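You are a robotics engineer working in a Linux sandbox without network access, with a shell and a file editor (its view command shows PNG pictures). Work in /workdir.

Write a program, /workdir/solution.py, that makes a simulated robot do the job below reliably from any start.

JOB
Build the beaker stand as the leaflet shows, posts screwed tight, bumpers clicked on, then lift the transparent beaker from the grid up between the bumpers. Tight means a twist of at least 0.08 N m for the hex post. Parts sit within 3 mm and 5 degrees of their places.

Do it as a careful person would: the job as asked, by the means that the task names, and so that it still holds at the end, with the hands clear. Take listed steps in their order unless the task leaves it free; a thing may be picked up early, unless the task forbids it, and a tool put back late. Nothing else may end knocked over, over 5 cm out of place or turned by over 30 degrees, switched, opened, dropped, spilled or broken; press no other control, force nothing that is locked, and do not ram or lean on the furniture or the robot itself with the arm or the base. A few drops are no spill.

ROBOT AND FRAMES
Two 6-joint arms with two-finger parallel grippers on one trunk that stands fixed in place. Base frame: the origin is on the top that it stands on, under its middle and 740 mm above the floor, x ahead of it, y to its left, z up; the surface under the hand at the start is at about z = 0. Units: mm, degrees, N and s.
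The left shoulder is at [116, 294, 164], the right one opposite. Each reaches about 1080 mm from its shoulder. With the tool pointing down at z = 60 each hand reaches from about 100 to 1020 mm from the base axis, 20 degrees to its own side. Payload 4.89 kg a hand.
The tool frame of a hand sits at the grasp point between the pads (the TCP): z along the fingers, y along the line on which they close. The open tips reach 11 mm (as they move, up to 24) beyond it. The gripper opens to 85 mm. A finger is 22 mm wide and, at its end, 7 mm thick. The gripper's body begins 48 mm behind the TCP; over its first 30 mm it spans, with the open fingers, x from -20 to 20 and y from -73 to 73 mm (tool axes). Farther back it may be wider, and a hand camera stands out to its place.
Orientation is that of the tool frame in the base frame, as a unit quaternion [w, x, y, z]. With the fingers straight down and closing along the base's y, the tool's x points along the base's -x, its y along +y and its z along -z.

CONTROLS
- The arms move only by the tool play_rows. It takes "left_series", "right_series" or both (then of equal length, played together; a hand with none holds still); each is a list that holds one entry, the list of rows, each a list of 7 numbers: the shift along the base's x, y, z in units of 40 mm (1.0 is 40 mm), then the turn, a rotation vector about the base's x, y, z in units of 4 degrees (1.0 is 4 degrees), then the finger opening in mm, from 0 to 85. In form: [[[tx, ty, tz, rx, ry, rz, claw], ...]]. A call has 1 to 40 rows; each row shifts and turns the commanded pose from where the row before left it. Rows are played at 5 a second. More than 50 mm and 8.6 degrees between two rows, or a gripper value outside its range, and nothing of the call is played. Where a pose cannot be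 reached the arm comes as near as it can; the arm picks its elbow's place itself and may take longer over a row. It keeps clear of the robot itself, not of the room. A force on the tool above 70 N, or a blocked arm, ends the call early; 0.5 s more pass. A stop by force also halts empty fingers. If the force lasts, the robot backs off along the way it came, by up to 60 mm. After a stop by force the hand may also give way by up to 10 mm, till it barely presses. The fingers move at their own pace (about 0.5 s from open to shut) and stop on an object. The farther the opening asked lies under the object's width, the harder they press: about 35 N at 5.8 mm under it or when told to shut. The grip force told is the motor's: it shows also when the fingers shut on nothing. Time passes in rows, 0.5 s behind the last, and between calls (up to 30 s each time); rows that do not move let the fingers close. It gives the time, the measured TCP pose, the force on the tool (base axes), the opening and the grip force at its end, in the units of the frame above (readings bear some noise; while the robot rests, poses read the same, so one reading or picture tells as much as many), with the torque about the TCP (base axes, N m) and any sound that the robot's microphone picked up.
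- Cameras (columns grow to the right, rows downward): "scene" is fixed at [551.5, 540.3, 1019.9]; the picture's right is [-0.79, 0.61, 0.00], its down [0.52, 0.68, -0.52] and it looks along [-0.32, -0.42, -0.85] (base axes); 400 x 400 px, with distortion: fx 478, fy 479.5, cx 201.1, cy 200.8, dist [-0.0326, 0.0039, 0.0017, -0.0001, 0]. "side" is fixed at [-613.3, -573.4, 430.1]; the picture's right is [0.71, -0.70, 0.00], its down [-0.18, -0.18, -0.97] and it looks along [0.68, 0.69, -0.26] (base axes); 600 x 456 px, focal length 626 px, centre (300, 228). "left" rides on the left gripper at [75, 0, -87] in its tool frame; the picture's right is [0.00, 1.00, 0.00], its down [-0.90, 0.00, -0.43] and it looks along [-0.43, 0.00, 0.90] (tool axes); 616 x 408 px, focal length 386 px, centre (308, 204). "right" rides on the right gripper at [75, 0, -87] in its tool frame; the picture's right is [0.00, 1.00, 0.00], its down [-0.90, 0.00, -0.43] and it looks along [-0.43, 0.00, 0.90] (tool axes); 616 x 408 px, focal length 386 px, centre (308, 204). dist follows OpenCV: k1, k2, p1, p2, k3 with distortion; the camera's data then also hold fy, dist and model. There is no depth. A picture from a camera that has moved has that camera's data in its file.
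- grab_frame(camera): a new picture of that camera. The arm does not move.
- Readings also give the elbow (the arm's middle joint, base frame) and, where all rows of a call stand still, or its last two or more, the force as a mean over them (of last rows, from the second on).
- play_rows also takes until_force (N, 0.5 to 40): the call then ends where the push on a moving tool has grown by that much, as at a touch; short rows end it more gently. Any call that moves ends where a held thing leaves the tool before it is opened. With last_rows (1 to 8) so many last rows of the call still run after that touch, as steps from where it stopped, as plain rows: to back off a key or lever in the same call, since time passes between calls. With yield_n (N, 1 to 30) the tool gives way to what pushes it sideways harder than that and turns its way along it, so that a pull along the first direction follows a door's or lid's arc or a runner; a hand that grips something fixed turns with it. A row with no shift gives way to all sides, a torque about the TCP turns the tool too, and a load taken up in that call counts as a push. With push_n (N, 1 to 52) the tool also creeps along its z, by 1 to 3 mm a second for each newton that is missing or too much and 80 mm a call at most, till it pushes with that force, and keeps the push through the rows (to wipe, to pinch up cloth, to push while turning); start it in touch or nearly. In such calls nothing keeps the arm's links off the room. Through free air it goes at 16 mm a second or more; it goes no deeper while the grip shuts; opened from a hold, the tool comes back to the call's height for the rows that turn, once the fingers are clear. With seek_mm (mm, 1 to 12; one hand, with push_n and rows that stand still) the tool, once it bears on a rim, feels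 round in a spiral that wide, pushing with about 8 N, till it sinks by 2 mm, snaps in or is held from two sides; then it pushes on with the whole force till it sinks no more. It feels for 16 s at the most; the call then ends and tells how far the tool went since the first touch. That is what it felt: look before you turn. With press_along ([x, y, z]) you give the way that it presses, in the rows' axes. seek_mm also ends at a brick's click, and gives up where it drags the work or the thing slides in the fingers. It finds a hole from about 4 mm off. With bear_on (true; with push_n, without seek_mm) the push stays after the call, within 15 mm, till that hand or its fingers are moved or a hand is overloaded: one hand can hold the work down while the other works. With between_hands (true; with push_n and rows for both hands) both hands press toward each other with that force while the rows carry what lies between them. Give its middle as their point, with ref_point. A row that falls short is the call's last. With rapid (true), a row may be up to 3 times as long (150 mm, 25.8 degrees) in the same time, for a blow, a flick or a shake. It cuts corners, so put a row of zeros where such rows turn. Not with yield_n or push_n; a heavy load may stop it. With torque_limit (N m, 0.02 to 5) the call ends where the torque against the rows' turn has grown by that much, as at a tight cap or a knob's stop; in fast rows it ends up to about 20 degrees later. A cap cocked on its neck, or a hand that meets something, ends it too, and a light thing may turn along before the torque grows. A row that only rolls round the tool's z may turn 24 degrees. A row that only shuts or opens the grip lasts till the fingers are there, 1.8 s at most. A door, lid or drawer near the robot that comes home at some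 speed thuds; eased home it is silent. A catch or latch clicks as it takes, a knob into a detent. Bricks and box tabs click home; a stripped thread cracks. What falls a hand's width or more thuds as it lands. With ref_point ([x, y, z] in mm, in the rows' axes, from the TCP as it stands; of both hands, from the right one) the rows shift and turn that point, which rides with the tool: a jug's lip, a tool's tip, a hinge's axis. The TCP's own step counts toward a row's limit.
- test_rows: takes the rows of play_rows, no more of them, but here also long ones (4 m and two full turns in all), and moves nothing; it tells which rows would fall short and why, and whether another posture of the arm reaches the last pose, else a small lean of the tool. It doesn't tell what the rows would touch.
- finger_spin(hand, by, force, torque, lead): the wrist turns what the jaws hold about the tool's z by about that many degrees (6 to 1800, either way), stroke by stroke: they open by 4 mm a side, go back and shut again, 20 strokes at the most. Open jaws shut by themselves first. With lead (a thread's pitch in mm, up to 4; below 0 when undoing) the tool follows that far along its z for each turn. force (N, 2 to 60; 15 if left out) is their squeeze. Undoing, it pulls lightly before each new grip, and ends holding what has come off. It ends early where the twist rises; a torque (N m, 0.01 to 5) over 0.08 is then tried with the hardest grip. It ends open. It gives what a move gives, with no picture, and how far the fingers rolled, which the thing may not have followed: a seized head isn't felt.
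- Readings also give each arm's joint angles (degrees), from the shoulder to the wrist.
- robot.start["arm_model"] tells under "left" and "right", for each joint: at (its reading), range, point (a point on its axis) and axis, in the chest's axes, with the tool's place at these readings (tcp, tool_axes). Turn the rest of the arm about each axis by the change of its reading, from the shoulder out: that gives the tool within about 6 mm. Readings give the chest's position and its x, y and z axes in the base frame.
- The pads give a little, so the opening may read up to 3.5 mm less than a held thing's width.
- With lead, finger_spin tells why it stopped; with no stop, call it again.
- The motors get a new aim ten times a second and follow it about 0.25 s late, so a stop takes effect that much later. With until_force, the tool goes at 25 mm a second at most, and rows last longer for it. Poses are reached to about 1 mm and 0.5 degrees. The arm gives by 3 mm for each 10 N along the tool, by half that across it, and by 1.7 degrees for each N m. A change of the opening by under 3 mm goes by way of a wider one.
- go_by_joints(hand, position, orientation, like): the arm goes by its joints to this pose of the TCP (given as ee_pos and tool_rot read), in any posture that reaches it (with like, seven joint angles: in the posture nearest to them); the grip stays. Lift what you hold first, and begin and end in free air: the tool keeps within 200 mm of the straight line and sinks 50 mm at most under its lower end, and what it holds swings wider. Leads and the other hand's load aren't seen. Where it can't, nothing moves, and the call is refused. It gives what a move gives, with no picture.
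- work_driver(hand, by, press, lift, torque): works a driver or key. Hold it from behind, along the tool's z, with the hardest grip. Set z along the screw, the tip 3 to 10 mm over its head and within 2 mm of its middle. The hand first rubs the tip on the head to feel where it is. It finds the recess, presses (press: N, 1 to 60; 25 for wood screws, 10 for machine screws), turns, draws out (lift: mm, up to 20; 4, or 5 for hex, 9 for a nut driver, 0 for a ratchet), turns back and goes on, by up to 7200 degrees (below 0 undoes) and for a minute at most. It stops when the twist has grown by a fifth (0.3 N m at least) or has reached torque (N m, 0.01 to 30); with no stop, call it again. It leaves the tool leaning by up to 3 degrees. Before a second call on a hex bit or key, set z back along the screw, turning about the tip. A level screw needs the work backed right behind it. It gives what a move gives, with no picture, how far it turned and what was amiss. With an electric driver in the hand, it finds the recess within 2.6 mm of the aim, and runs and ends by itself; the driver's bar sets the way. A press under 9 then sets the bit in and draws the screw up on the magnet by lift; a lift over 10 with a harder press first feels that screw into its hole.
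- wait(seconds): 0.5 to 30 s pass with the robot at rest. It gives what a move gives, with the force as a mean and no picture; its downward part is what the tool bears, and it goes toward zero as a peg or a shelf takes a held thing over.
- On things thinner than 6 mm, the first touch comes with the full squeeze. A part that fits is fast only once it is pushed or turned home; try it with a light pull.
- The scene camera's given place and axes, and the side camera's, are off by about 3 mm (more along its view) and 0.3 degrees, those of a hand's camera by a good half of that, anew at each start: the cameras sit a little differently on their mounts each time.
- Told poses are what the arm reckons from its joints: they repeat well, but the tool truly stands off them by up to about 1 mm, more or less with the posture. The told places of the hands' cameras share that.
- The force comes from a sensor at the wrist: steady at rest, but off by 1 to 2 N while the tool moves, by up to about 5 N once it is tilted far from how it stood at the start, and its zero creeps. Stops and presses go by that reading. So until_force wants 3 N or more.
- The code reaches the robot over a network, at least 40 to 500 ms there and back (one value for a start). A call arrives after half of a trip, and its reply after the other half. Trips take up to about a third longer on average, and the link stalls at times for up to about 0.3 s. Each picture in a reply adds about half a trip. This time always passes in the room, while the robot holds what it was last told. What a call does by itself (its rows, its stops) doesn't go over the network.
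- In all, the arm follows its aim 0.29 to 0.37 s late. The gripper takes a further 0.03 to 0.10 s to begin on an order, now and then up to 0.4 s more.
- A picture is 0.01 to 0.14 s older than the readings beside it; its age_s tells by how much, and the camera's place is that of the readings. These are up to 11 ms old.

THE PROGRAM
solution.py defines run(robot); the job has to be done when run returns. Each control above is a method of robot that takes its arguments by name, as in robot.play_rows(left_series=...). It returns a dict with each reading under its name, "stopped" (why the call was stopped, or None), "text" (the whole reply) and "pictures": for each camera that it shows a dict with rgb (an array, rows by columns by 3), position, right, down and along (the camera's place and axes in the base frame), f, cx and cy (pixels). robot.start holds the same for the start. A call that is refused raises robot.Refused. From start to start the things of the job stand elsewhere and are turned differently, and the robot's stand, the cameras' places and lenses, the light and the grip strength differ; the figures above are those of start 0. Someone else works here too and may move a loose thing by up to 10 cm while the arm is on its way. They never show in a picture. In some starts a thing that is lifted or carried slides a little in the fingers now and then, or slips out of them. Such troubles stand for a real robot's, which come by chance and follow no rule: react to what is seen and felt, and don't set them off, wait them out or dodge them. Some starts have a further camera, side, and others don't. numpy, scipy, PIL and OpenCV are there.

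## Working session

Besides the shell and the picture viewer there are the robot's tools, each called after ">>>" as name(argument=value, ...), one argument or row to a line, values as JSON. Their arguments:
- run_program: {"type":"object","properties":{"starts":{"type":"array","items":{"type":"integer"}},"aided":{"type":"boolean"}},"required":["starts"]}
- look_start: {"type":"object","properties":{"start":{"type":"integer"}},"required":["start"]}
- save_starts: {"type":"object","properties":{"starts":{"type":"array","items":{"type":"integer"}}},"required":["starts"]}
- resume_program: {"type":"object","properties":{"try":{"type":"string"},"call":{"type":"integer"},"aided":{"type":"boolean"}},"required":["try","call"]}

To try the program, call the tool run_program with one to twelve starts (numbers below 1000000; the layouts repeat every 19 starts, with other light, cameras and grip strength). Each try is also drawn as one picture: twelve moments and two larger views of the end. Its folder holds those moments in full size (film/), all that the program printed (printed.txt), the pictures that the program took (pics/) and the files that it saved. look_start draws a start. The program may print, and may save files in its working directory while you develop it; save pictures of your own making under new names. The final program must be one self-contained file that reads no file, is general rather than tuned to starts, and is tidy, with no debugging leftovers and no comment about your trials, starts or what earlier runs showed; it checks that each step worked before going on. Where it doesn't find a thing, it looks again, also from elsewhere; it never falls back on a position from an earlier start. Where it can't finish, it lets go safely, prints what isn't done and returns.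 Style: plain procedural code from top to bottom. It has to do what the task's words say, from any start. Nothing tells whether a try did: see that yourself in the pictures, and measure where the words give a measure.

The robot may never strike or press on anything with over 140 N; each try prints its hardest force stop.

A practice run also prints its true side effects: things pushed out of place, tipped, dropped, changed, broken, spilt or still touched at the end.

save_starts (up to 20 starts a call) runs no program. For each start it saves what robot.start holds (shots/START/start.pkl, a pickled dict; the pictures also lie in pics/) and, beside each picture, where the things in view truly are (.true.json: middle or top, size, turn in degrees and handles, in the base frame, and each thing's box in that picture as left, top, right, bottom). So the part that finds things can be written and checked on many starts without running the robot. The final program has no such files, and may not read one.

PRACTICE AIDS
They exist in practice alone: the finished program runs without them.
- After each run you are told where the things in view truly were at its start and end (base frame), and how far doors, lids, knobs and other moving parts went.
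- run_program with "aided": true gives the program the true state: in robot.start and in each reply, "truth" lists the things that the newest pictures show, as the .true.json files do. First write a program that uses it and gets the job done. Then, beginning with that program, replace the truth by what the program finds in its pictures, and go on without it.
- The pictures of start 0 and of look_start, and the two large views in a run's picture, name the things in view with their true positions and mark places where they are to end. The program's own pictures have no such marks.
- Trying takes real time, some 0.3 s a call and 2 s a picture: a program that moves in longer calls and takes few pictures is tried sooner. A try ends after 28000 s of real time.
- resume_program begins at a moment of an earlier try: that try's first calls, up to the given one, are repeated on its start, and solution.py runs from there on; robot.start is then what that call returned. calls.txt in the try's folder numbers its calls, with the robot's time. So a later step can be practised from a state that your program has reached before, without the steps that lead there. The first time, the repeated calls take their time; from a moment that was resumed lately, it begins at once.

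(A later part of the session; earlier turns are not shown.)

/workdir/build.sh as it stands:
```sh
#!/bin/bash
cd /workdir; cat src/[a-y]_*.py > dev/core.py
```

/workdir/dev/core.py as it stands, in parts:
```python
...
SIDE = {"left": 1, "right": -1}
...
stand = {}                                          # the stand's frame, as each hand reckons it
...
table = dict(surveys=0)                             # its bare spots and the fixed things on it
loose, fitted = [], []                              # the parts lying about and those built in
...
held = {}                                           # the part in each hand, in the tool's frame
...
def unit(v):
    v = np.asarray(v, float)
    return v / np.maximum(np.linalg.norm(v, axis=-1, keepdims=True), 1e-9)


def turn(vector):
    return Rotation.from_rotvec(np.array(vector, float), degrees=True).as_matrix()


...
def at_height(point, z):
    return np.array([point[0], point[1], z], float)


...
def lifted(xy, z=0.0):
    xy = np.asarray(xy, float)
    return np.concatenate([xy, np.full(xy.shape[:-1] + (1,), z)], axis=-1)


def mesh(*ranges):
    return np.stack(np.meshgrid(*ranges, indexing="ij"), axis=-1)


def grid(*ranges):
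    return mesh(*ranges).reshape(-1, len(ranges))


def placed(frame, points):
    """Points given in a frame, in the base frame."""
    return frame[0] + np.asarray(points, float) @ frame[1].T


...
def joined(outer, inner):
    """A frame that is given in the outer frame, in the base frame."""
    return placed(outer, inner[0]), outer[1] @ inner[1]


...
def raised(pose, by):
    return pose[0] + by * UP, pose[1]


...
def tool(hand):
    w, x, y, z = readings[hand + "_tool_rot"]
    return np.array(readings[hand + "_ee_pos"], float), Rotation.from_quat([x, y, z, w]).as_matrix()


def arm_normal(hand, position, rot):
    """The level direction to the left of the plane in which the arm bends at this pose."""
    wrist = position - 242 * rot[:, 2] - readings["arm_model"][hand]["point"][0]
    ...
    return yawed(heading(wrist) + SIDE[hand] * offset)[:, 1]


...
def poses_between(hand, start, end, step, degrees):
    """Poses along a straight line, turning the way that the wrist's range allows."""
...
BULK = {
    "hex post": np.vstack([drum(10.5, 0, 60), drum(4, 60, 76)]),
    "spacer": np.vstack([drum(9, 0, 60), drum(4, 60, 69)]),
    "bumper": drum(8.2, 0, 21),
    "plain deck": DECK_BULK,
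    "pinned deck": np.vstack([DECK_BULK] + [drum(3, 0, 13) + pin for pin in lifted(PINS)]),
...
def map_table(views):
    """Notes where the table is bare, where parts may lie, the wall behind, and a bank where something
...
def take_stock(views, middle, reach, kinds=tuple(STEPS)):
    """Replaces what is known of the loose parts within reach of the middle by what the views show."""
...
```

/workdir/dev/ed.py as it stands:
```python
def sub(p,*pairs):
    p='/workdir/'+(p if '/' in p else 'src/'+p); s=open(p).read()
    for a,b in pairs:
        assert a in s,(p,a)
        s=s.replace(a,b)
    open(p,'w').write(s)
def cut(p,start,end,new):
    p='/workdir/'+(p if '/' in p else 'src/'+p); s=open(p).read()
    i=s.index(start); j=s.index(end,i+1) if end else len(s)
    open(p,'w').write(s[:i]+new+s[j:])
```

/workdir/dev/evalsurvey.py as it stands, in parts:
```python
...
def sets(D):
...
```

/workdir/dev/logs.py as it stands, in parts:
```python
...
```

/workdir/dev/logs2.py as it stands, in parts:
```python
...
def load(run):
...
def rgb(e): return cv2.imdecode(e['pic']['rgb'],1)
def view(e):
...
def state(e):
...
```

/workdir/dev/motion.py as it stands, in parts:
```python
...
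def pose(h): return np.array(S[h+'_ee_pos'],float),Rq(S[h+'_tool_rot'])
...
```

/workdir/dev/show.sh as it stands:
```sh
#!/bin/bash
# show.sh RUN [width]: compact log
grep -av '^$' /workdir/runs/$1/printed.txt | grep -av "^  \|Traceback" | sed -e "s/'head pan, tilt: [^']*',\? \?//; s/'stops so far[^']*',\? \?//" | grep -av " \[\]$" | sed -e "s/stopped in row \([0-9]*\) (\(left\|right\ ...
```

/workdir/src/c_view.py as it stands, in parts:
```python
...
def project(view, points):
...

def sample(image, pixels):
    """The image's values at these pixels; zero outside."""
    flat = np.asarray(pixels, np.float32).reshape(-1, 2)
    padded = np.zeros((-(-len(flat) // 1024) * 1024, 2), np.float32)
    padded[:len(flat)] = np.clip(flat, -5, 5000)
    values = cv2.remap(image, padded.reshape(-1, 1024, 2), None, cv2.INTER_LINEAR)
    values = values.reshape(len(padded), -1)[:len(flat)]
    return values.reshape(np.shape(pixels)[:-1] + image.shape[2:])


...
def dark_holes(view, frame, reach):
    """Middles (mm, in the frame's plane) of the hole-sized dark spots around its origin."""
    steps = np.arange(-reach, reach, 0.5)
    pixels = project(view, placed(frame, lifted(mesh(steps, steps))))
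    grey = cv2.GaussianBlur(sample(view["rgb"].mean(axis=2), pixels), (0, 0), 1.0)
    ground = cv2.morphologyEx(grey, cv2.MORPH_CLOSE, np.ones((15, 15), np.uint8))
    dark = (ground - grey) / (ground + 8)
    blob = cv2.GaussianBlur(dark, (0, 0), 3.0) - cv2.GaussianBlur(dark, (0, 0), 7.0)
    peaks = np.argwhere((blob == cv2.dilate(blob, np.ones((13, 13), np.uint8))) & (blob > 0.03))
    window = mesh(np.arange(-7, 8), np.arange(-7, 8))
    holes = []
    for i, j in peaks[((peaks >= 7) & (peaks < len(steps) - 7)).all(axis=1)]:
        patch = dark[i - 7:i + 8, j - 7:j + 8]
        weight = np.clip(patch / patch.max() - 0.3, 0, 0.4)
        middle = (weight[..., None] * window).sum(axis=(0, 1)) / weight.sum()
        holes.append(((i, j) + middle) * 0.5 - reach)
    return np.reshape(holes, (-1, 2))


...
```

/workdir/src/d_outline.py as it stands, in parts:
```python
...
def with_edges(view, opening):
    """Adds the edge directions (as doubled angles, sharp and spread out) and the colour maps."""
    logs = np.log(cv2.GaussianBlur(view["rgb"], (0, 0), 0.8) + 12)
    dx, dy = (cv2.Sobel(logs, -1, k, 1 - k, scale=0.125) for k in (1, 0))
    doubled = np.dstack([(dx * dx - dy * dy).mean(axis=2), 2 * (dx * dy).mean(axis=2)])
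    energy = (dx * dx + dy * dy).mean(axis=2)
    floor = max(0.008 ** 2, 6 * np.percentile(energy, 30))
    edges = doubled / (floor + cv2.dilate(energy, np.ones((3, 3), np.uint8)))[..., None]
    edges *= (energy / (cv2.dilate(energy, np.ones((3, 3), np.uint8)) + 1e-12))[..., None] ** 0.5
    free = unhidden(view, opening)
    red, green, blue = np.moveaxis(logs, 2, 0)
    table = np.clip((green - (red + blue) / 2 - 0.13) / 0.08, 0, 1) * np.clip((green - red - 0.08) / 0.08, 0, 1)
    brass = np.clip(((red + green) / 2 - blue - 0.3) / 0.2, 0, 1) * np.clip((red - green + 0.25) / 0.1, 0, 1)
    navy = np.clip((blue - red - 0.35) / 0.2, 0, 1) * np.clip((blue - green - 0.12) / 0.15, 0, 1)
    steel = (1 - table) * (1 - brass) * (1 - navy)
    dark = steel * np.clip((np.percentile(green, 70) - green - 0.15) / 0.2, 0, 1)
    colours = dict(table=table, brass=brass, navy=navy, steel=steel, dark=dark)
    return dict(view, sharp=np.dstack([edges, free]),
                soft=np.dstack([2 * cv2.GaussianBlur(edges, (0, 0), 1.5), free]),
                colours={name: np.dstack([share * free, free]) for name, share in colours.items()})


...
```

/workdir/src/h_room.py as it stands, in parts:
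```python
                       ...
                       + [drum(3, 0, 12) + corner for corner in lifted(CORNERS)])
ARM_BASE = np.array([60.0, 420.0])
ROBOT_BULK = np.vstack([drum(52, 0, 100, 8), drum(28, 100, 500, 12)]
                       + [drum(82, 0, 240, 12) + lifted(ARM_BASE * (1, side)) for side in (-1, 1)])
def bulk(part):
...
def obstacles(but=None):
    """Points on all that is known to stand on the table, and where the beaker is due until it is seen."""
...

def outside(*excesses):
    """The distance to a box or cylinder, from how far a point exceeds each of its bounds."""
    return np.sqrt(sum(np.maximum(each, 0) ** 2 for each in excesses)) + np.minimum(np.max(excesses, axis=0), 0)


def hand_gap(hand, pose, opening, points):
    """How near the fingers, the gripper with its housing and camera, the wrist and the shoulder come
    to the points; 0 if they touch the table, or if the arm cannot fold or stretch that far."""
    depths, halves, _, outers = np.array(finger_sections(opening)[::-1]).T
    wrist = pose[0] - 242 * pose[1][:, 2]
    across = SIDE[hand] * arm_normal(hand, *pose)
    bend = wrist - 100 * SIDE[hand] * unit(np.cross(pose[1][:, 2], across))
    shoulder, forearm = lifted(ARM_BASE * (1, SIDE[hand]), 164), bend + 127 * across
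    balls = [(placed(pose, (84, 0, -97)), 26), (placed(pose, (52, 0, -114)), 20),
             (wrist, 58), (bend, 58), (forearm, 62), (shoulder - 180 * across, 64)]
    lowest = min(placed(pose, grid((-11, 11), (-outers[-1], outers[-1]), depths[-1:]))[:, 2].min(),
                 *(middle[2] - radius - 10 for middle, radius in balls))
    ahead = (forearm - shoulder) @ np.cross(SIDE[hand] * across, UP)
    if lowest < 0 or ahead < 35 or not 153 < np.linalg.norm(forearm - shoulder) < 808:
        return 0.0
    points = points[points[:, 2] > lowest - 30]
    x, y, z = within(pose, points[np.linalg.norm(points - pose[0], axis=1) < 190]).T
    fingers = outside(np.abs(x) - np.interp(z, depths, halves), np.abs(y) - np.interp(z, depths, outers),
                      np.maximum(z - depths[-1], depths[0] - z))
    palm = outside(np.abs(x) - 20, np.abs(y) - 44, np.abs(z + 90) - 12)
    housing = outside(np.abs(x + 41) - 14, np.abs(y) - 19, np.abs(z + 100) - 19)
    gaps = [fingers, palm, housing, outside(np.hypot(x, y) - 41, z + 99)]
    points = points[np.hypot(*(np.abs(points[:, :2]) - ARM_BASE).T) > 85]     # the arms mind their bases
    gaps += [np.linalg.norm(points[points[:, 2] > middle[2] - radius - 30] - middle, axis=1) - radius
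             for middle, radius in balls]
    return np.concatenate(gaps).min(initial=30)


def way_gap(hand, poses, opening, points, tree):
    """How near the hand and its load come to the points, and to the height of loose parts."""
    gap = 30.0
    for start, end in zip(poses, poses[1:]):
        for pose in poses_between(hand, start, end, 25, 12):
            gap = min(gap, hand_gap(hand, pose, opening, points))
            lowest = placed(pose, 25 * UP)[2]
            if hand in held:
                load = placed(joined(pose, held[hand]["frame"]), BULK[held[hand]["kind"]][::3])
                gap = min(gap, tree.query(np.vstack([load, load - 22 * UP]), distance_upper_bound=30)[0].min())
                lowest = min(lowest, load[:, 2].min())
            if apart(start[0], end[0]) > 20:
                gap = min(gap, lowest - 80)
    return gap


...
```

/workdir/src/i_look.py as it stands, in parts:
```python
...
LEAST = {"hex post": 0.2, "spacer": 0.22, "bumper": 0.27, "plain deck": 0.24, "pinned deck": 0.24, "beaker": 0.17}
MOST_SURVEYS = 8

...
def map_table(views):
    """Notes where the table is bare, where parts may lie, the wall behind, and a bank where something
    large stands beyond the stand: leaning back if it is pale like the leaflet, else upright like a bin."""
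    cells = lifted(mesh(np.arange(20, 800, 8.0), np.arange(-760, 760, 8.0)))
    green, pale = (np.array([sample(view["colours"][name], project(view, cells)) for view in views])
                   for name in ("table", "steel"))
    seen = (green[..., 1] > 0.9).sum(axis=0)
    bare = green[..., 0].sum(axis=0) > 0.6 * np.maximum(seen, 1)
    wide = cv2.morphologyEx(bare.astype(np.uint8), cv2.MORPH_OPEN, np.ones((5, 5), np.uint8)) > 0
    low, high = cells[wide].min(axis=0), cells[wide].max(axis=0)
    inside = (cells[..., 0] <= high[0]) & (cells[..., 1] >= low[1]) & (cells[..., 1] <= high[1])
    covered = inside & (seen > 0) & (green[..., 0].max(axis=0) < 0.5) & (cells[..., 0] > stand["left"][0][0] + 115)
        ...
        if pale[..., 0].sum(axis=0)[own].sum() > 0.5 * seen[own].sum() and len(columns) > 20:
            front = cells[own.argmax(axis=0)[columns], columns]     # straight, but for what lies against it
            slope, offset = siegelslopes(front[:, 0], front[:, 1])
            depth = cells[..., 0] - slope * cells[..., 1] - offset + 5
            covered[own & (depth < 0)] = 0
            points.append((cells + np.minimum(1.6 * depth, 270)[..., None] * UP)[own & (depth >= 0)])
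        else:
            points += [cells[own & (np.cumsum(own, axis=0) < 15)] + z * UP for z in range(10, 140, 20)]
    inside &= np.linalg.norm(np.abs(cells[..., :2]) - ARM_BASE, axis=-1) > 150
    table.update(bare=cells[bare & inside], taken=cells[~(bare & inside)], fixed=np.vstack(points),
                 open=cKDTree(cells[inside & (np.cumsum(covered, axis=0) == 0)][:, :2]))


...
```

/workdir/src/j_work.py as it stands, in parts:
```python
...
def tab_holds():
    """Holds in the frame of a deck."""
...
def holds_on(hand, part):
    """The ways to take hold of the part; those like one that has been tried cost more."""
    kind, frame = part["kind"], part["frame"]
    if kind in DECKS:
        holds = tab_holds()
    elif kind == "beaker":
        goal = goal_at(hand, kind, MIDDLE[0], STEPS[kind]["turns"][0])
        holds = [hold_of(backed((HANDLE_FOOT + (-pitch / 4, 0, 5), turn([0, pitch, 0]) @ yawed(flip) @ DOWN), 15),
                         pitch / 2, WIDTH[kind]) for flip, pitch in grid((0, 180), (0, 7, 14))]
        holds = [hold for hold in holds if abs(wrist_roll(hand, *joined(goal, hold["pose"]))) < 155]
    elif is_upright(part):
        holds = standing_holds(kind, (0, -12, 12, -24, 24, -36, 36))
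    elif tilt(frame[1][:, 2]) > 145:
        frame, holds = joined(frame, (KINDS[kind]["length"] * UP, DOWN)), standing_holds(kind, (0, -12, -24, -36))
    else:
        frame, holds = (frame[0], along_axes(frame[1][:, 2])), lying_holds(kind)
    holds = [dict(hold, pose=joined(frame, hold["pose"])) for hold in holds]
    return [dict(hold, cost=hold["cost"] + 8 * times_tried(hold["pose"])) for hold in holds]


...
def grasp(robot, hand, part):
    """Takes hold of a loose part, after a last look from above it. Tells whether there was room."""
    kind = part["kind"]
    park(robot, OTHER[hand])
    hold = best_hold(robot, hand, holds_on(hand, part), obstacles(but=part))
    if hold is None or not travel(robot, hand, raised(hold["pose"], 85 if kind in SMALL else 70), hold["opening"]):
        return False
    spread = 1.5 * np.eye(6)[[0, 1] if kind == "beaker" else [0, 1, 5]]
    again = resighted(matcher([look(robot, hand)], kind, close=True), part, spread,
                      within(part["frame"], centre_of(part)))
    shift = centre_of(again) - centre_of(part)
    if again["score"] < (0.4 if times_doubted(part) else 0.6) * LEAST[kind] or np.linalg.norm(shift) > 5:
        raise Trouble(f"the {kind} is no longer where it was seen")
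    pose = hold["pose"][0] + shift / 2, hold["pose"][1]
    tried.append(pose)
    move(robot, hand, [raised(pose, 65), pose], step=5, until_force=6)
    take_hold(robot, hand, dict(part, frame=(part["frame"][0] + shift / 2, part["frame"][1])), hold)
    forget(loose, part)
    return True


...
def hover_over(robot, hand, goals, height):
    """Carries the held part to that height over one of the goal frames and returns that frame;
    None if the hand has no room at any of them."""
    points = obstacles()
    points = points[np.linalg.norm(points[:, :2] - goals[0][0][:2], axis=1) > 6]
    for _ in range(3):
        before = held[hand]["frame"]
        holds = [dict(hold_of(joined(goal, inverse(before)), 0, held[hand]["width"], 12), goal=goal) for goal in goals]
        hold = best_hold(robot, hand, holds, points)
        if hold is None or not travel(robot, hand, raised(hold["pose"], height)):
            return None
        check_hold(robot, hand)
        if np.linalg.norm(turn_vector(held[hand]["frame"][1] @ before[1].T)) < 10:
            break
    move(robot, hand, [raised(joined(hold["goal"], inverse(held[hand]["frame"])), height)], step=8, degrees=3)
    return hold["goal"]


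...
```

View /workdir/runs/026_start32/film.png

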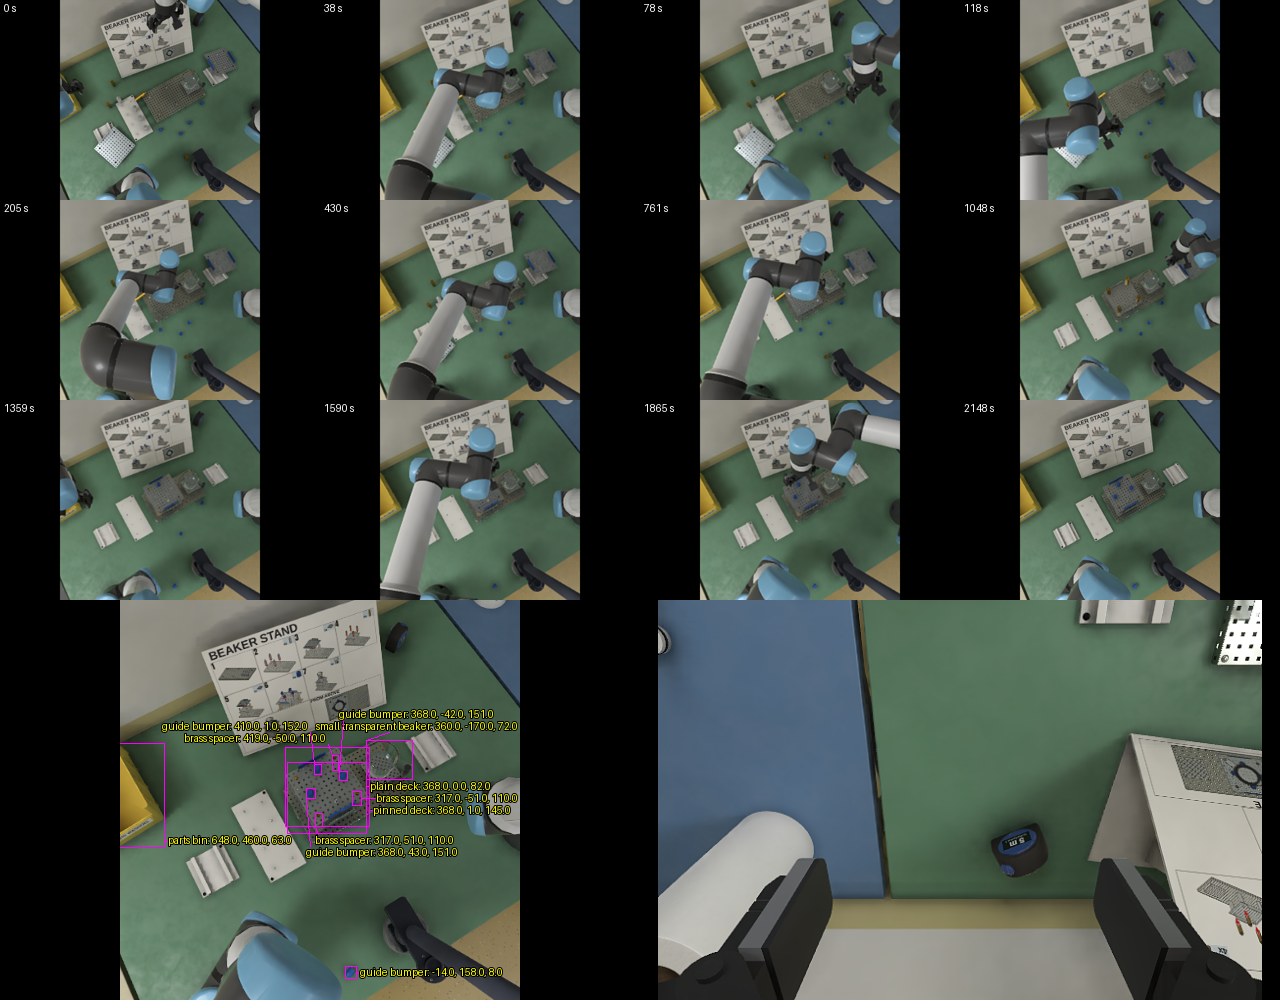

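```bash
cd /workdir && cat > dev/evallean.py <<'P'
import sys; sys.path.insert(0,'/workdir/dev')
from logs2 import *
def upper(hand,pose):
    wrist = pose[0] - 242 * pose[1][:, 2]
    across = C.SIDE[hand] * C.arm_normal(hand, *pose)
    bend = wrist - 100 * C.SIDE[hand] * C.unit(np.cross(pose[1][:, 2], across))
    shoulder, forearm = C.lifted(C.ARM_BASE * (1, C.SIDE[hand]), 164), bend + 127 * across
    d=forearm-shoulder; D=np.linalg.norm(d); a=np.degrees(np.arccos((425**2+D*D-392**2)/(2*425*D)))
    return shoulder, across, shoulder+425*C.turn(-a*C.SIDE[hand]*across)@C.unit(d)
for run,call in [('023_start0',456),('026_start21',306),('025_start9',None),('025_start14',None),('025_start16',None),('025_start12',None)]:
    D=load(run); L=D['log']
    for i,e in enumerate(L):
        if e['stack'][-1:]==['check_hold'] and e['held'] and list(e['held'].values())[0]['kind'] in C.DECKS and L[i-1]['stack'][-1:]==['grasp']:
            g=L[i-1]; state(g); hand=g['hand']; start=C.raised(C.tool(hand),-45); sh,ac,el=upper(hand,C.tool(hand)); print(run,e['call'],hand,'elbow',el,g['S'][hand+'_elbow'])
            state(e); end=C.tool(hand); kind=C.held[hand]['kind']
            for z in (start[0][2],100,140,180,220,260):
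                out=[]
                for p in C.poses_between(hand,(C.at_height(start[0],z),start[1]),(C.at_height(end[0],z),end[1]),25,12):
                    load_=C.placed(C.joined(p,C.held[hand]['frame']),C.BULK[kind]); sh,ac,el=upper(hand,p)
                    tube=np.linspace(sh,el,40)-138*ac
                    cyl=np.linspace(sh-80*ac,sh-180*ac,10)
                    out.append((C.cKDTree(tube).query(load_)[0].min(),C.cKDTree(cyl).query(load_)[0].min()))
                print('   z',round(z),'first',np.array(out[0]),'min',np.min(out,axis=0),np.argmin(out,axis=0),len(out))
P
./build.sh; python3 dev/evallean.py 2>&1 | head -70
python3 - <<'P'
import json,numpy as np,cv2,pickle
S=pickle.load(open('/workdir/shots/0/start.pkl','rb')); p=S['pictures']['scene']
ax=np.array([p['right'],p['down'],p['along']]); rgb=np.asarray(p['rgb']).astype(float)
for y in (-200,-100,150,250):
    o=[]
    for x in range(0,-260,-20):
        l=ax@(np.array([x,y,0])-p['position']); u,v=p['cx']+p['f']*l[0]/l[2],p['cy']+p['f']*l[1]/l[2]
        if 0<=u<400 and 0<=v<400:
            r,g,b=rgb[int(v),int(u)]; o.append('%d%s'%(x,'G' if g>r+8 and g>b else '-'))
    print(y,o)
P
```

```text
023_start0 287 left elbow [-152.   303.4  513.4] [-149.2, 288.1, 510.0]
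   z 80 first [145.8 145.7] min [145.8 145.7] [0 0] 15
   z 100 first [130.8 130.7] min [130.8 130.7] [0 0] 15
   z 140 first [106.7 106.5] min [106.7 106.5] [0 0] 15
   z 180 first [94.1 93.9] min [94.1 93.9] [0 0] 15
   z 220 first [97.6 97.5] min [97.6 97.5] [0 0] 15
   z 260 first [115.8 115.6] min [115.6 115.5] [1 1] 15
023_start0 459 right elbow [-134.3 -326.   530.1] [-133.1, -311.0, 527.0]
   z 62 first [133.  132.1] min [133.  132.1] [0 0] 18
   z 100 first [105.5 104.3] min [105.5 104.3] [0 0] 18
   z 140 first [85.3 83.8] min [85.3 83.8] [0 0] 18
   z 180 first [70.8 69.3] min [70.8 69.3] [0 0] 18
   z 220 first [76.7 75.2] min [76.7 75.2] [0 0] 18
   z 260 first [98.7 98.6] min [98.7 98.6] [0 0] 18
026_start21 310 left elbow [-98.8 321.9 545.8] [-96.0, 309.1, 543.0]
   z 63 first [142.9 137.6] min [139.3 137.4] [1 1] 19
   z 100 first [119.6 114. ] min [114.6 112.3] [2 1] 19
   z 140 first [103.2  98.1] min [92.6 87.1] [3 2] 19
   z 180 first [97.5 92.4] min [79.7 75.7] [3 2] 19
   z 220 first [103.7 101.3] min [85.6 82.8] [3 3] 19
   z 260 first [122.8 122.9] min [105.8 105. ] [4 3] 19
026_start21 481 right elbow [  -8.4 -420.5  583.5] [-10.8, -412.0, 582.9]
   z 68 first [275.1 274.5] min [275.1 274.5] [0 0] 14
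   z 100 first [263.2 262.6] min [263.2 262.6] [0 0] 14
   z 140 first [253.4 252.9] min [253.4 252.8] [1 1] 14
   z 180 first [249.8 249.3] min [249.6 249. ] [1 1] 14
   z 220 first [252.6 252. ] min [252.2 251.6] [1 1] 14
   z 260 first [261.5 261. ] min [261.  260.3] [1 1] 14
025_start9 277 left elbow [-58.  548.6 551.5] [-70.0, 544.0, 548.8]
   z 64 first [237.9 214. ] min [237.9 214. ] [0 0] 11
   z 100 first [219.8 193.9] min [219.8 193.9] [0 0] 11
   z 140 first [205.1 177.3] min [205.1 177.3] [0 0] 11
   z 180 first [197.5 168.8] min [197.5 168.8] [0 0] 11
   z 220 first [197.8 169.5] min [197.8 169.5] [0 0] 11
   z 260 first [206.  179.4] min [206.  179.4] [0 0] 11
025_start9 448 right elbow [  22.5 -403.4  587. ] [22.9, -395.0, 587.0]
   z 54 first [213.7 213.1] min [200.5 188.9] [2 3] 18
   z 100 first [192.9 192.3] min [178.  164.4] [2 3] 18
   z 140 first [182.2 181.5] min [166.3 151.1] [2 3] 18
   z 180 first [180.  179.3] min [163.6 147.8] [2 3] 18
   z 220 first [186.5 185.9] min [170.6 154.8] [2 4] 18
   z 260 first [197.3 200.4] min [183.7 170.8] [2 4] 18
025_start14 285 left elbow [-159.3  403.2  527.7] [-163.0, 389.1, 523.9]
   z 72 first [169.9 166.3] min [169.9 166.3] [0 0] 17
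   z 100 first [151.5 147.3] min [151.5 147.3] [0 0] 17
   z 140 first [130.9 125.9] min [130.9 125.9] [0 0] 17
   z 180 first [120.4 114.8] min [120.4 114.8] [0 0] 17
   z 220 first [120.8 115. ] min [120.8 115. ] [0 0] 17
   z 260 first [130.2 124.7] min [130.2 124.7] [0 0] 17
025_start14 452 right elbow [-131.7 -378.9  541.1] [-134.0, -364.9, 538.1]
   z 81 first [211.4 210.3] min [211.4 210.3] [0 0] 14
   z 100 first [201.9 200.8] min [201.9 200.8] [0 0] 14
   z 140 first [186.7 185.6] min [186.7 185.6] [0 0] 14
   z 180 first [179.4 178.2] min [179.4 178.2] [0 0] 14
   z 220 first [180.8 179.6] min [180.8 179.6] [0 0] 14
   z 260 first [190.7 189.6] min [190.7 189.6] [0 0] 14
025_start16 308 left elbow [-80.9 420.7 565. ] [-85.0, 409.9, 563.1]
   z 70 first [279.9 278. ] min [279.9 278. ] [0 0] 16
   z 100 first [267.2 265.3] min [267.2 265.3] [0 0] 16
   z 140 first [255.  252.9] min [255.  252.9] [0 0] 16
   z 180 first [248.7 246.6] min [248.7 246.6] [0 0] 16
   z 220 first [248.7 246.6] min [248.7 246.6] [0 0] 16
   z 260 first [255.1 253.1] min [255.1 253.1] [0 0] 16
025_start16 483 right elbow [ -42.6 -362.4  572.4] [-41.0, -352.0, 570.9]
   z 81 first [276.9 273.8] min [262.2 259.6] [3 3] 17
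   z 100 first [269.8 266.6] min [255.1 252.4] [3 3] 17
   z 140 first [258.9 255.5] min [244.5 241.7] [3 3] 17
   z 180 first [253.8 250.4] min [240.1 237.3] [3 3] 17
   z 220 first [255.  251.6] min [242.3 239.5] [3 3] 17
   z 260 first [262.4 259.1] min [251.  248.3] [3 3] 17
-200 ['0G', '-20G', '-40G', '-60G', '-80G', '-100G', '-120G', '-140G', '-160G', '-180-', '-200-', '-220-', '-240-']
-100 ['0G', '-20G', '-40G', '-60G', '-80G', '-100-', '-120-', '-140-', '-160G', '-180-', '-200-', '-220-', '-240-']
150 ['0G', '-20G', '-40-', '-60-', '-80-', '-100-', '-120-', '-140-', '-160-', '-180-', '-200-', '-220-', '-240-']
250 ['0-', '-20-', '-40-', '-60-', '-80G', '-100G', '-120G', '-140G', '-160G', '-180-', '-200-', '-220-', '-240-']
```

```bash
cd /workdir && python3 - <<'P'
import sys,re; sys.path.insert(0,'dev')
from ed import sub
sub('src/h_room.py',('''def way_gap(hand, poses, opening, points, tree):
    """How near the hand and its load come to the points, and to the height of loose parts."""
''','''def shoulder_gap(hand, pose, load):
    """How near these points of a load come to the shoulder end of the hand's own upper arm."""
    housing = lifted(ARM_BASE * (1, SIDE[hand]), SHOULDER_HEIGHT) - 140 * SIDE[hand] * arm_normal(hand, *pose)
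    return np.linalg.norm(load - housing, axis=1).min() - 82


def way_gap(hand, poses, opening, points, tree):
    """How near the hand and its load come to the points, to the arm and to the height of loose parts."""
'''),('''                lowest = min(lowest, load[:, 2].min())
''','''                gap, lowest = min(gap, shoulder_gap(hand, pose, load)), min(lowest, load[:, 2].min())
'''),('''ARM_BASE = np.array([60.0, 420.0])
''','''ARM_BASE, SHOULDER_HEIGHT = np.array([60.0, 420.0]), 164.0
'''),('lifted(ARM_BASE * (1, SIDE[hand]), 164), bend','lifted(ARM_BASE * (1, SIDE[hand]), SHOULDER_HEIGHT), bend'),
('''def outside(*excesses):''','''def without_peg(points, foot):
    """The points, less those of the stud or pin that a part with its foot here fits onto."""
    return points[np.linalg.norm(points[:, :2] - foot[:2], axis=1) > 7]


def outside(*excesses):'''))
sub('src/j_work.py',('''        holds = tab_holds()
''','''        load = lifted(bulk(part)[:, :2], SHOULDER_HEIGHT)
        holds = [dict(hold, cost=hold["cost"] + max(0, 30 - shoulder_gap(hand, joined(frame, hold["pose"]), load)))
                 for hold in tab_holds()]
'''),('''holds_on(hand, part), obstacles(but=part))''','''holds_on(hand, part), without_peg(obstacles(but=part), part["frame"][0]))'''),
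('''    points = obstacles()
    points = points[np.linalg.norm(points[:, :2] - goals[0][0][:2], axis=1) > 6]
''','''    points = without_peg(obstacles(), goals[0][0])
'''))
sub('src/i_look.py',('MOST_SURVEYS = 8','MOST_SURVEYS = 12'),('np.arange(20, 800, 8.0)','np.arange(-140, 800, 8.0)'))
P
./build.sh; cat dev/evallayouts.py; cat dev/evalsurvey.py
```

```text
import sys; sys.path.insert(0,'/workdir/dev')
import json,glob,pickle,numpy as np
import core as C
from core import *
np.set_printoptions(precision=0,suppress=True)
N={'hex post':'hex post','brass spacer':'spacer','guide bumper':'bumper','plain deck':'plain deck','pinned deck':'pinned deck','small transparent beaker':'beaker'}
for i in map(int,sys.argv[1:]):
    T={}
    for f in glob.glob(f'shots/{i}/pics/*.true.json'):
        for t in json.load(open(f))['things']: T[(t['name'],tuple(t['centre']))]=t
    d=pickle.load(open(f'shots/{i}/start.pkl','rb')); readings.update(d)
    loose.clear(); fitted.clear(); table['fixed']=block((730,730),(-700,700),(0,600),step=20)
    b=[t for t in T.values() if 'beaker' in t['name']][0]
    S=np.round((np.array(b['centre'][:2])+(15,173)-(18,0))/50)*50+(18,0)
    for h in HANDS: stand[h]=(lifted(S,12.7),np.eye(3))
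    for t in T.values():
        k=N.get(t['name']); c=np.array(t['centre'],float)
        if k is None: continue
        if k in SMALL:
            L=KINDS[k]['length']
            if t['tilt']>20: continue
            fr=(c-UP*L/2,yawed(t['yaw']+90))
        elif k in DECKS: fr=(c-UP*5.5,yawed(t['yaw']-90))
        else: fr=(lifted(S+(0,-162.5),31),yawed(t['yaw']))
        loose.append(dict(kind=k,frame=fr,score=.5,tilt=t['tilt']))
    out=[]
    for k in STEPS:
        for place in STEPS[k]['places']:
            own=[p for p in loose if p['kind']==k]
            if own:
                p=min(own,key=lambda p:apart(centre_of(p),S))
                vs=[p]
                if k in DECKS and p['tilt']: vs=[dict(p,frame=(p['frame'][0],turn(yawed(a)[:,0]*p['tilt'])@p['frame'][1])) for a in range(0,360,45)]
                r=[]
                for v in vs:
                    P=obstacles(but=p)
                    H=[roomy_holds(h,holds_on(h,v),P,8) for h in HANDS]
                    r.append((sum(map(len,H)),min([h[0]['cost'] for h in H if h],default=-1)))
                if min(x[0] for x in r)<5 or max(x[1] for x in r)>3.1: out.append('%s %s %s'%(k,centre_of(p)[:2],' '.join('%d/%.0f'%x for x in r)))
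                forget(loose,p)
            fitted.append(dict(kind=k,frame=goal_at('left',k,place),place=place))
    print(i,S,'; '.join(out),flush=True)
import sys; sys.path.insert(0,'/workdir/dev')
from logs2 import *
import time
NAMES={'hex post':'hex post','brass spacer':'spacer','guide bumper':'bumper','small transparent beaker':'beaker','plain deck':'plain deck','pinned deck':'pinned deck'}
def sets(D):
    out=[];cur=[]
    for e in D['log']:
        if e['stack'][-1:]==['survey'] and (not cur or (e['call']-cur[-1]['call']<25 and not(e['hand']=='right' and cur[-1]['hand']=='left'))): cur.append(e)
        else:
            if len(cur)>5: out.append(cur)
            cur=[e] if e['stack'][-1:]==['survey'] else []
    return out+([cur] if len(cur)>5 else [])
if __name__=='__main__':
  for arg in sys.argv[1:]:
    run,_,n=arg.partition(':'); D=load(run); C.table.clear()
    for E in sets(D)[:int(n or 1)]:
        V=[view(e) for e in E]; state(E[0]); C.loose.clear(); m=C.stand['left'][0]; t0=time.time()
        C.take_stock(V,m,620,C.DECKS)
        if 'fixed' not in C.table: C.map_table(V)
        C.take_stock(V,m,620,C.SMALL+('beaker',))
        T={}
        for e in E:
            for t in e['truth'] or []:
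                if t['name'] in NAMES: T[tuple(t['centre'])]=t
        s='%s %d %.0fs:'%(run,E[0]['call'],time.time()-t0)
        for k in C.STEPS:
            P=[p for p in C.loose if p['kind']==k]; used=[]; s+='\n    %s:'%k
            for t in T.values():
                if NAMES[t['name']]!=k or any(C.apart(C.centre_of(f),t['centre'])<15 and f['kind']==k for f in C.fitted): continue
                near=[p for p in P if np.linalg.norm(C.centre_of(p)-t['centre'])<25]; used+=near
                s+=' '+('%.2f'%near[0]['score'] if near else 'MISS%s'%t['centre'])+('L' if t['tilt']>30 else '')
            s+=' | '+' '.join('%.2f%s'%(p['score'],C.centre_of(p).round()) for p in P if not any(p is u for u in used))
        print(s.replace('\n   ',';'),flush=True)
```

```bash
cd /workdir && (python3 dev/evallayouts.py 0 1 2 3 4 5 6 7 8 9 2>&1 | tr ';' '\n' | grep -a "deck\|^[0-9]" | cut -c1-150 > tmp/l1.txt & python3 dev/evallayouts.py 10 11 12 13 14 15 16 17 18 2>&1 | tr ';' '\n' | grep -a "deck\|^[0-9]" | cut -c1-150 > tmp/l2.txt; wait); cat tmp/l1.txt tmp/l2.txt
```

```text
0 [268.  50.] bumper [161. 104.] 30/6
1 [ 368. -100.] spacer [468. -22.] 182/4
2 [318.   0.] bumper [296.  93.] 10/12
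3 [318. -50.] spacer [423. -37.] 124/9
4 [368. 100.] bumper [275.  50.] 6/12
5 [368.  50.] 
6 [368. -50.] spacer [461.  32.] 212/7
7 [368.   0.] 
8 [368.   0.] bumper [276. -41.] 4/12
9 [ 268. -100.] bumper [160. -43.] 20/6
10 [368.   0.] bumper [259.  43.] 73/6
11 [368.   0.] spacer [479.  50.] 135/4
12 [368.   0.] bumper [276.   2.] 4/12
13 [368.   0.] 
14 [368.   0.] bumper [262.  16.] 87/9
15 [368. -50.] bumper [266. -83.] 49/9
16 [ 368. -100.] bumper [269. -61.] 24/6
17 [368.   0.] 
18 [368. -50.] bumper [273.   2.] 18/12
```

```bash
cd /workdir && cat > dev/evalmem.py <<'P'
import sys; sys.path.insert(0,'/workdir/dev')
from evalsurvey import *
import tracemalloc
D=load(sys.argv[1]); C.table.clear(); E=sets(D)[0]; tracemalloc.start()
V=[view(e) for e in E]; state(E[0]); C.loose.clear(); m=C.stand['left'][0]
print('views',np.array(tracemalloc.get_traced_memory())/1e6)
def wrap(n):
    g=getattr(C,n)
    def w(*a,**k):
        tracemalloc.reset_peak(); t=time.time(); r=g(*a,**k); print(n,[x for x in a if isinstance(x,str)],np.array(tracemalloc.get_traced_memory())/1e6,round(time.time()-t,1)); return r
    setattr(C,n,w)
for n in ('find_decks','map_table','upright_guesses','lying_guesses','tumbled_guesses','best_of'): wrap(n)
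C.take_stock(V,m,620,C.DECKS); C.map_table(V); C.take_stock(V,m,620,C.SMALL+('beaker',))
import resource; print(resource.getrusage(0).ru_maxrss/1024)
P
python3 dev/evalmem.py 026_start32
```

```text
views [286.6 308.5]
find_decks [] [286.7 440.1] 8.2
map_table [] [287.6 295.3] 0.0
upright_guesses ['hex post'] [303.2 332.4] 1.7
best_of ['hex post'] [303.3 332. ] 3.2
best_of ['hex post'] [289.4 294.8] 0.0
lying_guesses ['hex post'] [299.5 386.7] 1.4
best_of ['hex post'] [299.8 338. ] 6.0
upright_guesses ['spacer'] [289.6 321.1] 1.5
best_of ['spacer'] [289.7 308.2] 0.7
best_of ['spacer'] [289.5 289.5] 0.0
lying_guesses ['spacer'] [289.7 328.3] 0.7
best_of ['spacer'] [290.  310.3] 1.5
upright_guesses ['bumper'] [289.5 321.1] 1.5
best_of ['bumper'] [289.7 295.7] 0.9
best_of ['bumper'] [289.5 289.5] 0.0
tumbled_guesses ['bumper'] [291.6 318.9] 1.4
best_of ['bumper'] [291.9 311. ] 2.3
upright_guesses ['handle'] [290.7 321.4] 1.8
best_of ['handle'] [290.8 305.2] 0.6
622.87109375
```

```bash
cd /workdir && python3 - <<'P'
import sys,re; sys.path.insert(0,'dev')
from ed import sub
sub('src/c_view.py',('''    """The image's values at these pixels; zero outside."""''','''    """The image's values at these pixels, bytes as shares of 255; zero outside."""'''),
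('''    values = values.reshape(len(padded), -1)[:len(flat)]
''','''    values = values.reshape(len(padded), -1)[:len(flat)] / np.float32(255 if image.dtype == np.uint8 else 1)
'''),('''    pixels = project(view, placed(frame, lifted(mesh(steps, steps))))
''','''    pixels = np.array([project(view, placed(frame, lifted(grid((x,), steps)))) for x in steps], np.float32)
'''))
sub('src/d_outline.py',('''                colours={name: np.dstack([share * free, free]) for name, share in colours.items()})''',
'''                colours={name: np.uint8(255 * np.dstack([share * free, free])) for name, share in colours.items()})'''))
P
./build.sh; python3 dev/evalmem.py 026_start32 | sed -n '1,2p;$p'; (python3 dev/evalsurvey.py 026_start32:3 026_start30 026_start34 026_start21 > tmp/s1.txt & python3 dev/evalsurvey.py 026_start37 026_start20 026_start26 025_start9 023_start0 025_start17 > tmp/s2.txt; wait); cat tmp/s1.txt tmp/s2.txt | cut -c1-900
```

```text
views [173.5 197.9]
find_decks [] [173.7 224.2] 11.5
493.24609375
026_start32 62 33s:; hex post: 0.32 0.33 0.29 0.36 | 0.21[ 471. -360.   22.]; plain deck: 0.43 | ; spacer: 0.36L 0.40 0.44 0.39 | ; pinned deck: 0.47 | ; bumper: 0.59 0.60 0.60 0.54 | ; beaker: MISS[360.0, -170.0, 72.0] | 0.30[ 375. -160.   91.]
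026_start32 558 8s:; hex post: | ; plain deck: | ; spacer: | ; pinned deck: | ; bumper: 0.57 0.41L 0.59 0.58 | ; beaker: MISS[360.0, -170.0, 72.0] | 0.31[ 374. -160.   91.]
026_start32 659 9s:; hex post: | ; plain deck: | ; spacer: | ; pinned deck: | ; bumper: 0.60 0.39L 0.52 0.57 | 0.31[ 10. 162.  90.]; beaker: MISS[360.0, -170.0, 72.0] | 0.30[ 375. -160.   91.]
026_start30 62 34s:; hex post: 0.28 0.29 0.28 0.34 | 0.23[ 680. -437.   19.] 0.21[314. 330.  14.]; plain deck: 0.42 | ; spacer: 0.41 0.41 0.29 0.39 | ; pinned deck: 0.45 | ; bumper: 0.59 0.56 0.58 0.54 | ; beaker: MISS[353.0, -173.0, 72.0] | 0.32[ 367. -163.   91.]
026_start34 62 33s:; hex post: 0.29 0.29 0.28 0.29 | 0.21[423. 230.   4.]; plain deck: 0.41 | ; spacer: 0.38 0.40 0.37 0.42 | ; pinned deck: 0.45 | ; bumper: 0.54 0.51 0.52 0.53 | ; beaker: MISS[353.0, -223.0, 72.0] | 0.33[ 369. -213.   92.]
026_start21 62 38s:; hex post: 0.33 0.37 0.35 0.35 | 0.26[ 496. -206.   34.] 0.24[ 291. -348.    8.] 0.20[ 621. -432.   27.]; plain deck: 0.46 | ; spacer: 0.43 0.42 0.47 0.42 | ; pinned deck: 0.49 | ; bumper: 0.57 0.44 0.56 0.46 | ; beaker: MISS[306.0, -175.0, 72.0] | 0.29[ 321. -164.   92.]
026_start37 62 34s:; hex post: 0.33 0.32 0.32 0.41L | 0.23[ 682. -486.   20.]; plain deck: 0.46 | ; spacer: 0.41 0.40 0.40 0.45 | ; pinned deck: 0.45 | ; bumper: 0.48 0.50 0.55 0.50 | ; beaker: MISS[359.0, -226.0, 72.0] | 0.30[ 374. -215.   90.]
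026_start20 62 33s:; hex post: 0.35 0.34 0.37L 0.34 | 0.22[375. 259.   9.] 0.21[-10.  -8.  18.] 0.20[-10.   9.  20.]; plain deck: 0.41 | ; spacer: 0.41 0.45 0.40 0.42 | ; pinned deck: 0.42 | ; bumper: 0.58 0.59 0.51 0.58 | ; beaker: MISS[353.0, -273.0, 72.0] | 0.34[ 368. -262.   91.]
026_start26 119 33s:; hex post: 0.29 0.30 0.31 0.32 | 0.22[-21.   3.  -1.]; plain deck: 0.39 | ; spacer: 0.44 0.33 0.40 0.42 | ; pinned deck: 0.44 | ; bumper: 0.57 0.57 0.58 0.57 | ; beaker: MISS[353.0, -173.0, 72.0] | 0.32[ 368. -162.   91.]
025_start9 62 34s:; hex post: 0.35 0.32 0.36 0.37 | 0.23[301. 217.   5.] 0.23[ 232. -433.   20.] 0.22[ 244. -449.   22.] 0.21[-12.  -9.  16.] 0.21[ 578. -529.   25.]; plain deck: 0.45 | ; spacer: 0.40 0.43 0.42 0.45 | ; pinned deck: 0.47 | ; bumper: 0.54 0.54 0.53 0.48 | ; beaker: MISS[253.0, -273.0, 72.0] | 0.29[ 268. -261.   91.]
023_start0 62 36s:; hex post: 0.25 0.27 0.29 0.28 | ; plain deck: 0.37 | ; spacer: 0.32 0.41 0.38 0.29 | ; pinned deck: 0.42 | ; bumper: 0.47 0.48 0.53 0.58 | ; beaker: MISS[253.0, -123.0, 72.0] | 0.33[ 268. -112.   91.]
025_start17 62 31s:; hex post: 0.30 0.32 0.30 0.31 | 0.23[ 682. -433.   21.]; plain deck: 0.38 | ; spacer: 0.35 0.34 0.41 0.43 | 0.24[576. 578.  24.]; pinned deck: 0.40 | ; bumper: 0.58 0.56 0.53 0.55 | ; beaker: MISS[356.0, -171.0, 72.0] | 0.28[ 371. -159.   91.]
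```

```bash
cd /workdir && python3 - <<'P'
import sys,re; sys.path.insert(0,'dev')
from ed import sub
sub('src/i_look.py',('''    inside &= np.linalg.norm(np.abs(cells[..., :2]) - ARM_BASE, axis=-1) > 150
''','''    inside &= (np.linalg.norm(np.abs(cells[..., :2]) - ARM_BASE, axis=-1) > 150) & (np.linalg.norm(cells, axis=-1) > 60)
'''))
P
dev/show.sh 026_start34 170 | awk '/^\[585\] FETCH/,/^\[680\]/' | head -34; echo ======; dev/show.sh 026_start26 170 | head -12; echo =====; for s in 30 34 21 32 37 20 26; do echo "== $s"; grep -a "Trying\|While" runs/026_start$s/printed.txt | sort | uniq -c;  grep -a "fingers rolled" runs/026_start$s/printed.txt | sed "s/.*rolled: \([0-9]*\).*/\1/" | tr '\n' ' '; echo; done
```

```text
[585] FETCH t1349 bumper [187.9 -25.3   8.4] t88 y120 s0.58
[599] stock cpu107 bumper [ 189.6 -109.2   10. ] t0 y0 s0.59; bumper [188.  -26.2   7.5] t90 y121 s0.55
[603]   resighted grasp bumper [187.8 -26.    7.5] t90 y121 s0.52 moved [-0.2  0.2  0. ]
[605]   hold left [194.8 -38.5  26. ] lean [0.1 0.1] yaw -62 bumper [ 3.7 -0.  18.5] ax [1.0, -0.0, -0.004] w16.5
[606]   hand_over
[613]   resighted check_hold bumper [494.7 -23.7 198.6] t47 y-90 s0.39 moved [ 0.9 -0.1  1.7]
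[613]   resighted check_hold bumper [494.6 -23.7 198.7] t46 y-89 s0.39 moved [ 0.8 -0.1 -0.3]
[613]   resighted check_hold bumper [494.8 -24.  197.5] t40 y-89 s0.37 moved [ 0.9 -0.1  0.3]
[613]   resighted check_hold bumper [495.1 -23.8 197.9] t49 y-90 s0.37 moved [ 1.3 -0.7  0.3]
[613]   resighted check_hold bumper [495.1 -23.8 197.7] t51 y-92 s0.38 moved [ 1.2 -0.5 -2.4]
[613]   resighted check_hold bumper [494.8 -23.8 196.9] t57 y-89 s0.31 moved [1.  0.1 0.2]
[613]   inhand bumper [494.7 -23.7 198.6] t47 y-90 s0.00 slid [ 1.2 -0.4 -1.4] truth-c [-0.7  0.7 -0.6] yaw 9.0 tilt 45
[615]   resighted hand_over bumper [493.7 -21.2 197.7] t47 y-90 s0.31 moved [-1.   2.6 -0.9]
[617]   hold right [494.8 -38.6 214.4] lean [46.7  3. ] yaw 91 bumper [ 0.3 -0.  34.6] ax [-0.001, 0.0, -1.0] w16.8
[621]   seat [  0.  -41.9]
[626]   inhand bumper [368.3 -93.  198.8] t0 y-150 s0.00 slid [-0.  0. -1.] truth-c [-1.3 -1.   1.2] yaw -48.0 tilt 3
[628]    ['lower'] r [368.9, -91.7, 172.9] F [0.2, -0.8, 0.2] o 16.8 ['heard: snap', 'r31 touch']
[628]   seated right [368.9 -91.7 172.9] lean [-0.1  0.4] yaw 30 off [-0.1  0.5 -1.7] True nudge [0. 0. 0.]
[630] FETCH t1445 bumper [ 189.6 -109.2   10. ] t0 y0 s0.59
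[642] stock cpu111 bumper [ 189.4 -108.6   11.2] t0 y0 s0.61
[646]   resighted grasp bumper [ 189.5 -108.8   11.2] t0 y-0 s0.55 moved [ 0.2 -0.2  0. ]
[648]   hold right [ 189.9 -108.4   29.3] lean [-0.1 -0. ] yaw 45 bumper [ 0.5  0.  28.6] ax [0.001, 0.0, -1.0] w16.8
[649]   seat [-41.9   0. ]
[654]   inhand bumper [325.9 -50.4 199.9] t0 y-30 s0.00 slid [ 0. -0. -1.] truth-c [ 0.1  0.4 -0.9] yaw -92.0 tilt 0
[656]    ['lower'] r [327.1, -50.1, 169.5] F [-0.8, 0.5, 0.0] o 16.8 ['heard: snap', 'r29 touch']
[656]   seated right [327.1 -50.1 169.5] lean [0.2 0. ] yaw 15 off [-0.1  0.3  0.9] True nudge [0. 0. 0.]
[658] FETCH t1496 bumper [411.2 -50.8 151.8] t1 y-0 s0.39
[672] stock cpu114 bumper [411.3 -51.6 150.2] t0 y0 s0.54
Trying again: there is no room to take hold of the bumper
[674]   recover
[674] FETCH t1529 bumper [411.3 -51.6 150.2] t0 y0 s0.54
[686] stock cpu121 bumper [411.3 -51.3 151.7] t2 y-0 s0.54
Trying again: there is no room to take hold of the bumper
[688]   recover
======
Trying again: the base plate does not show well enough
[58]   recover
[115] stand [('left', array([368.3,  -0.3,  12.4]), np.float64(-0.1)), ('right', array([368. ,  -0.1,  12.9]), np.float64(-0.13))]
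[115] SURVEY ()
[177] stock cpu14 pinned deck [ 333.6 -384.6   15.2] t8 y79 s0.44; plain deck [385.3 403.7  13.9] t8 y-12 s0.39
[177] stock cpu43 beaker [ 368.  -162.3   90.7] t0 y35 s0.33; pinned deck [ 333.6 -384.6   15.2] t8 y79 s0.44; plain deck [385.3 403.7  13.9] t8 y-12 s0.39; bumper [210.2
[177] FETCH t253 hex post [450.8 144.9  43.1] t0 y30 s0.33
[189] stock cpu50 spacer [497.   34.9  34.2] t0 y0 s0.42; hex post [409.2 175.8  43.6] t0 y-0 s0.35; hex post [451.  144.6  43.8] t0 y28 s0.31; hex post [338.9 173.2  43.
[193]   resighted grasp hex post [450.5 144.6  43.8] t0 y29 s0.28 moved [-0.4 -0.   0. ]
[195]   hold left [451.3 144.4  44.6] lean [0.  0.2] yaw -2 hex post [ 0.4  0.  38.8] ax [0.004, 0.0, -1.0] w19.1
[196]   seat [ 50.8 -50.8]
[201]   inhand hex post [418.8 -50.8  97.6] t0 y-30 s0.00 slid [0. 0. 0.] truth-c [ 0.2 -0.2 -0.6] yaw -150.0 tilt 0
=====
== 30
      2 Trying again: the bumper slipped out of the fingers
1030 40 1020 40 1040 29 1030 40 
== 34
      2 Trying again: the bumper slipped out of the fingers
     25 Trying again: there is no room to take hold of the bumper
1030 38 1030 38 1040 28 1033 
== 21
      2 Trying again: the bumper slipped out of the fingers
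     25 Trying again: there is no room to take hold of the bumper
1030 40 1030 40 1040 30 1030 39 
== 32
      2 Trying again: the bumper slipped out of the fingers
      1 Trying again: the fingers did not shut on the pinned deck
     26 Trying again: there is no room to take hold of the bumper
1030 38 1040 28 1030 38 1024 
== 37
      1 Trying again: the bumper slipped out of the fingers
      1 Trying again: the fingers did not shut on the bumper
     25 Trying again: there is no room to take hold of the bumper
1030 38 1040 28 1030 38 1080 0 
== 20
      2 Trying again: the bumper slipped out of the fingers
      1 Trying again: the spacer slipped out of the fingers
     26 Trying again: there is no room to take hold of the bumper
1040 30 1040 29 1040 29 1027 
== 26
      1 Trying again: the base plate does not show well enough
      1 Trying again: the bumper slipped out of the fingers
     26 Trying again: there is no room to take hold of the bumper
1030 38 1020 38 1030 38 1044 
```

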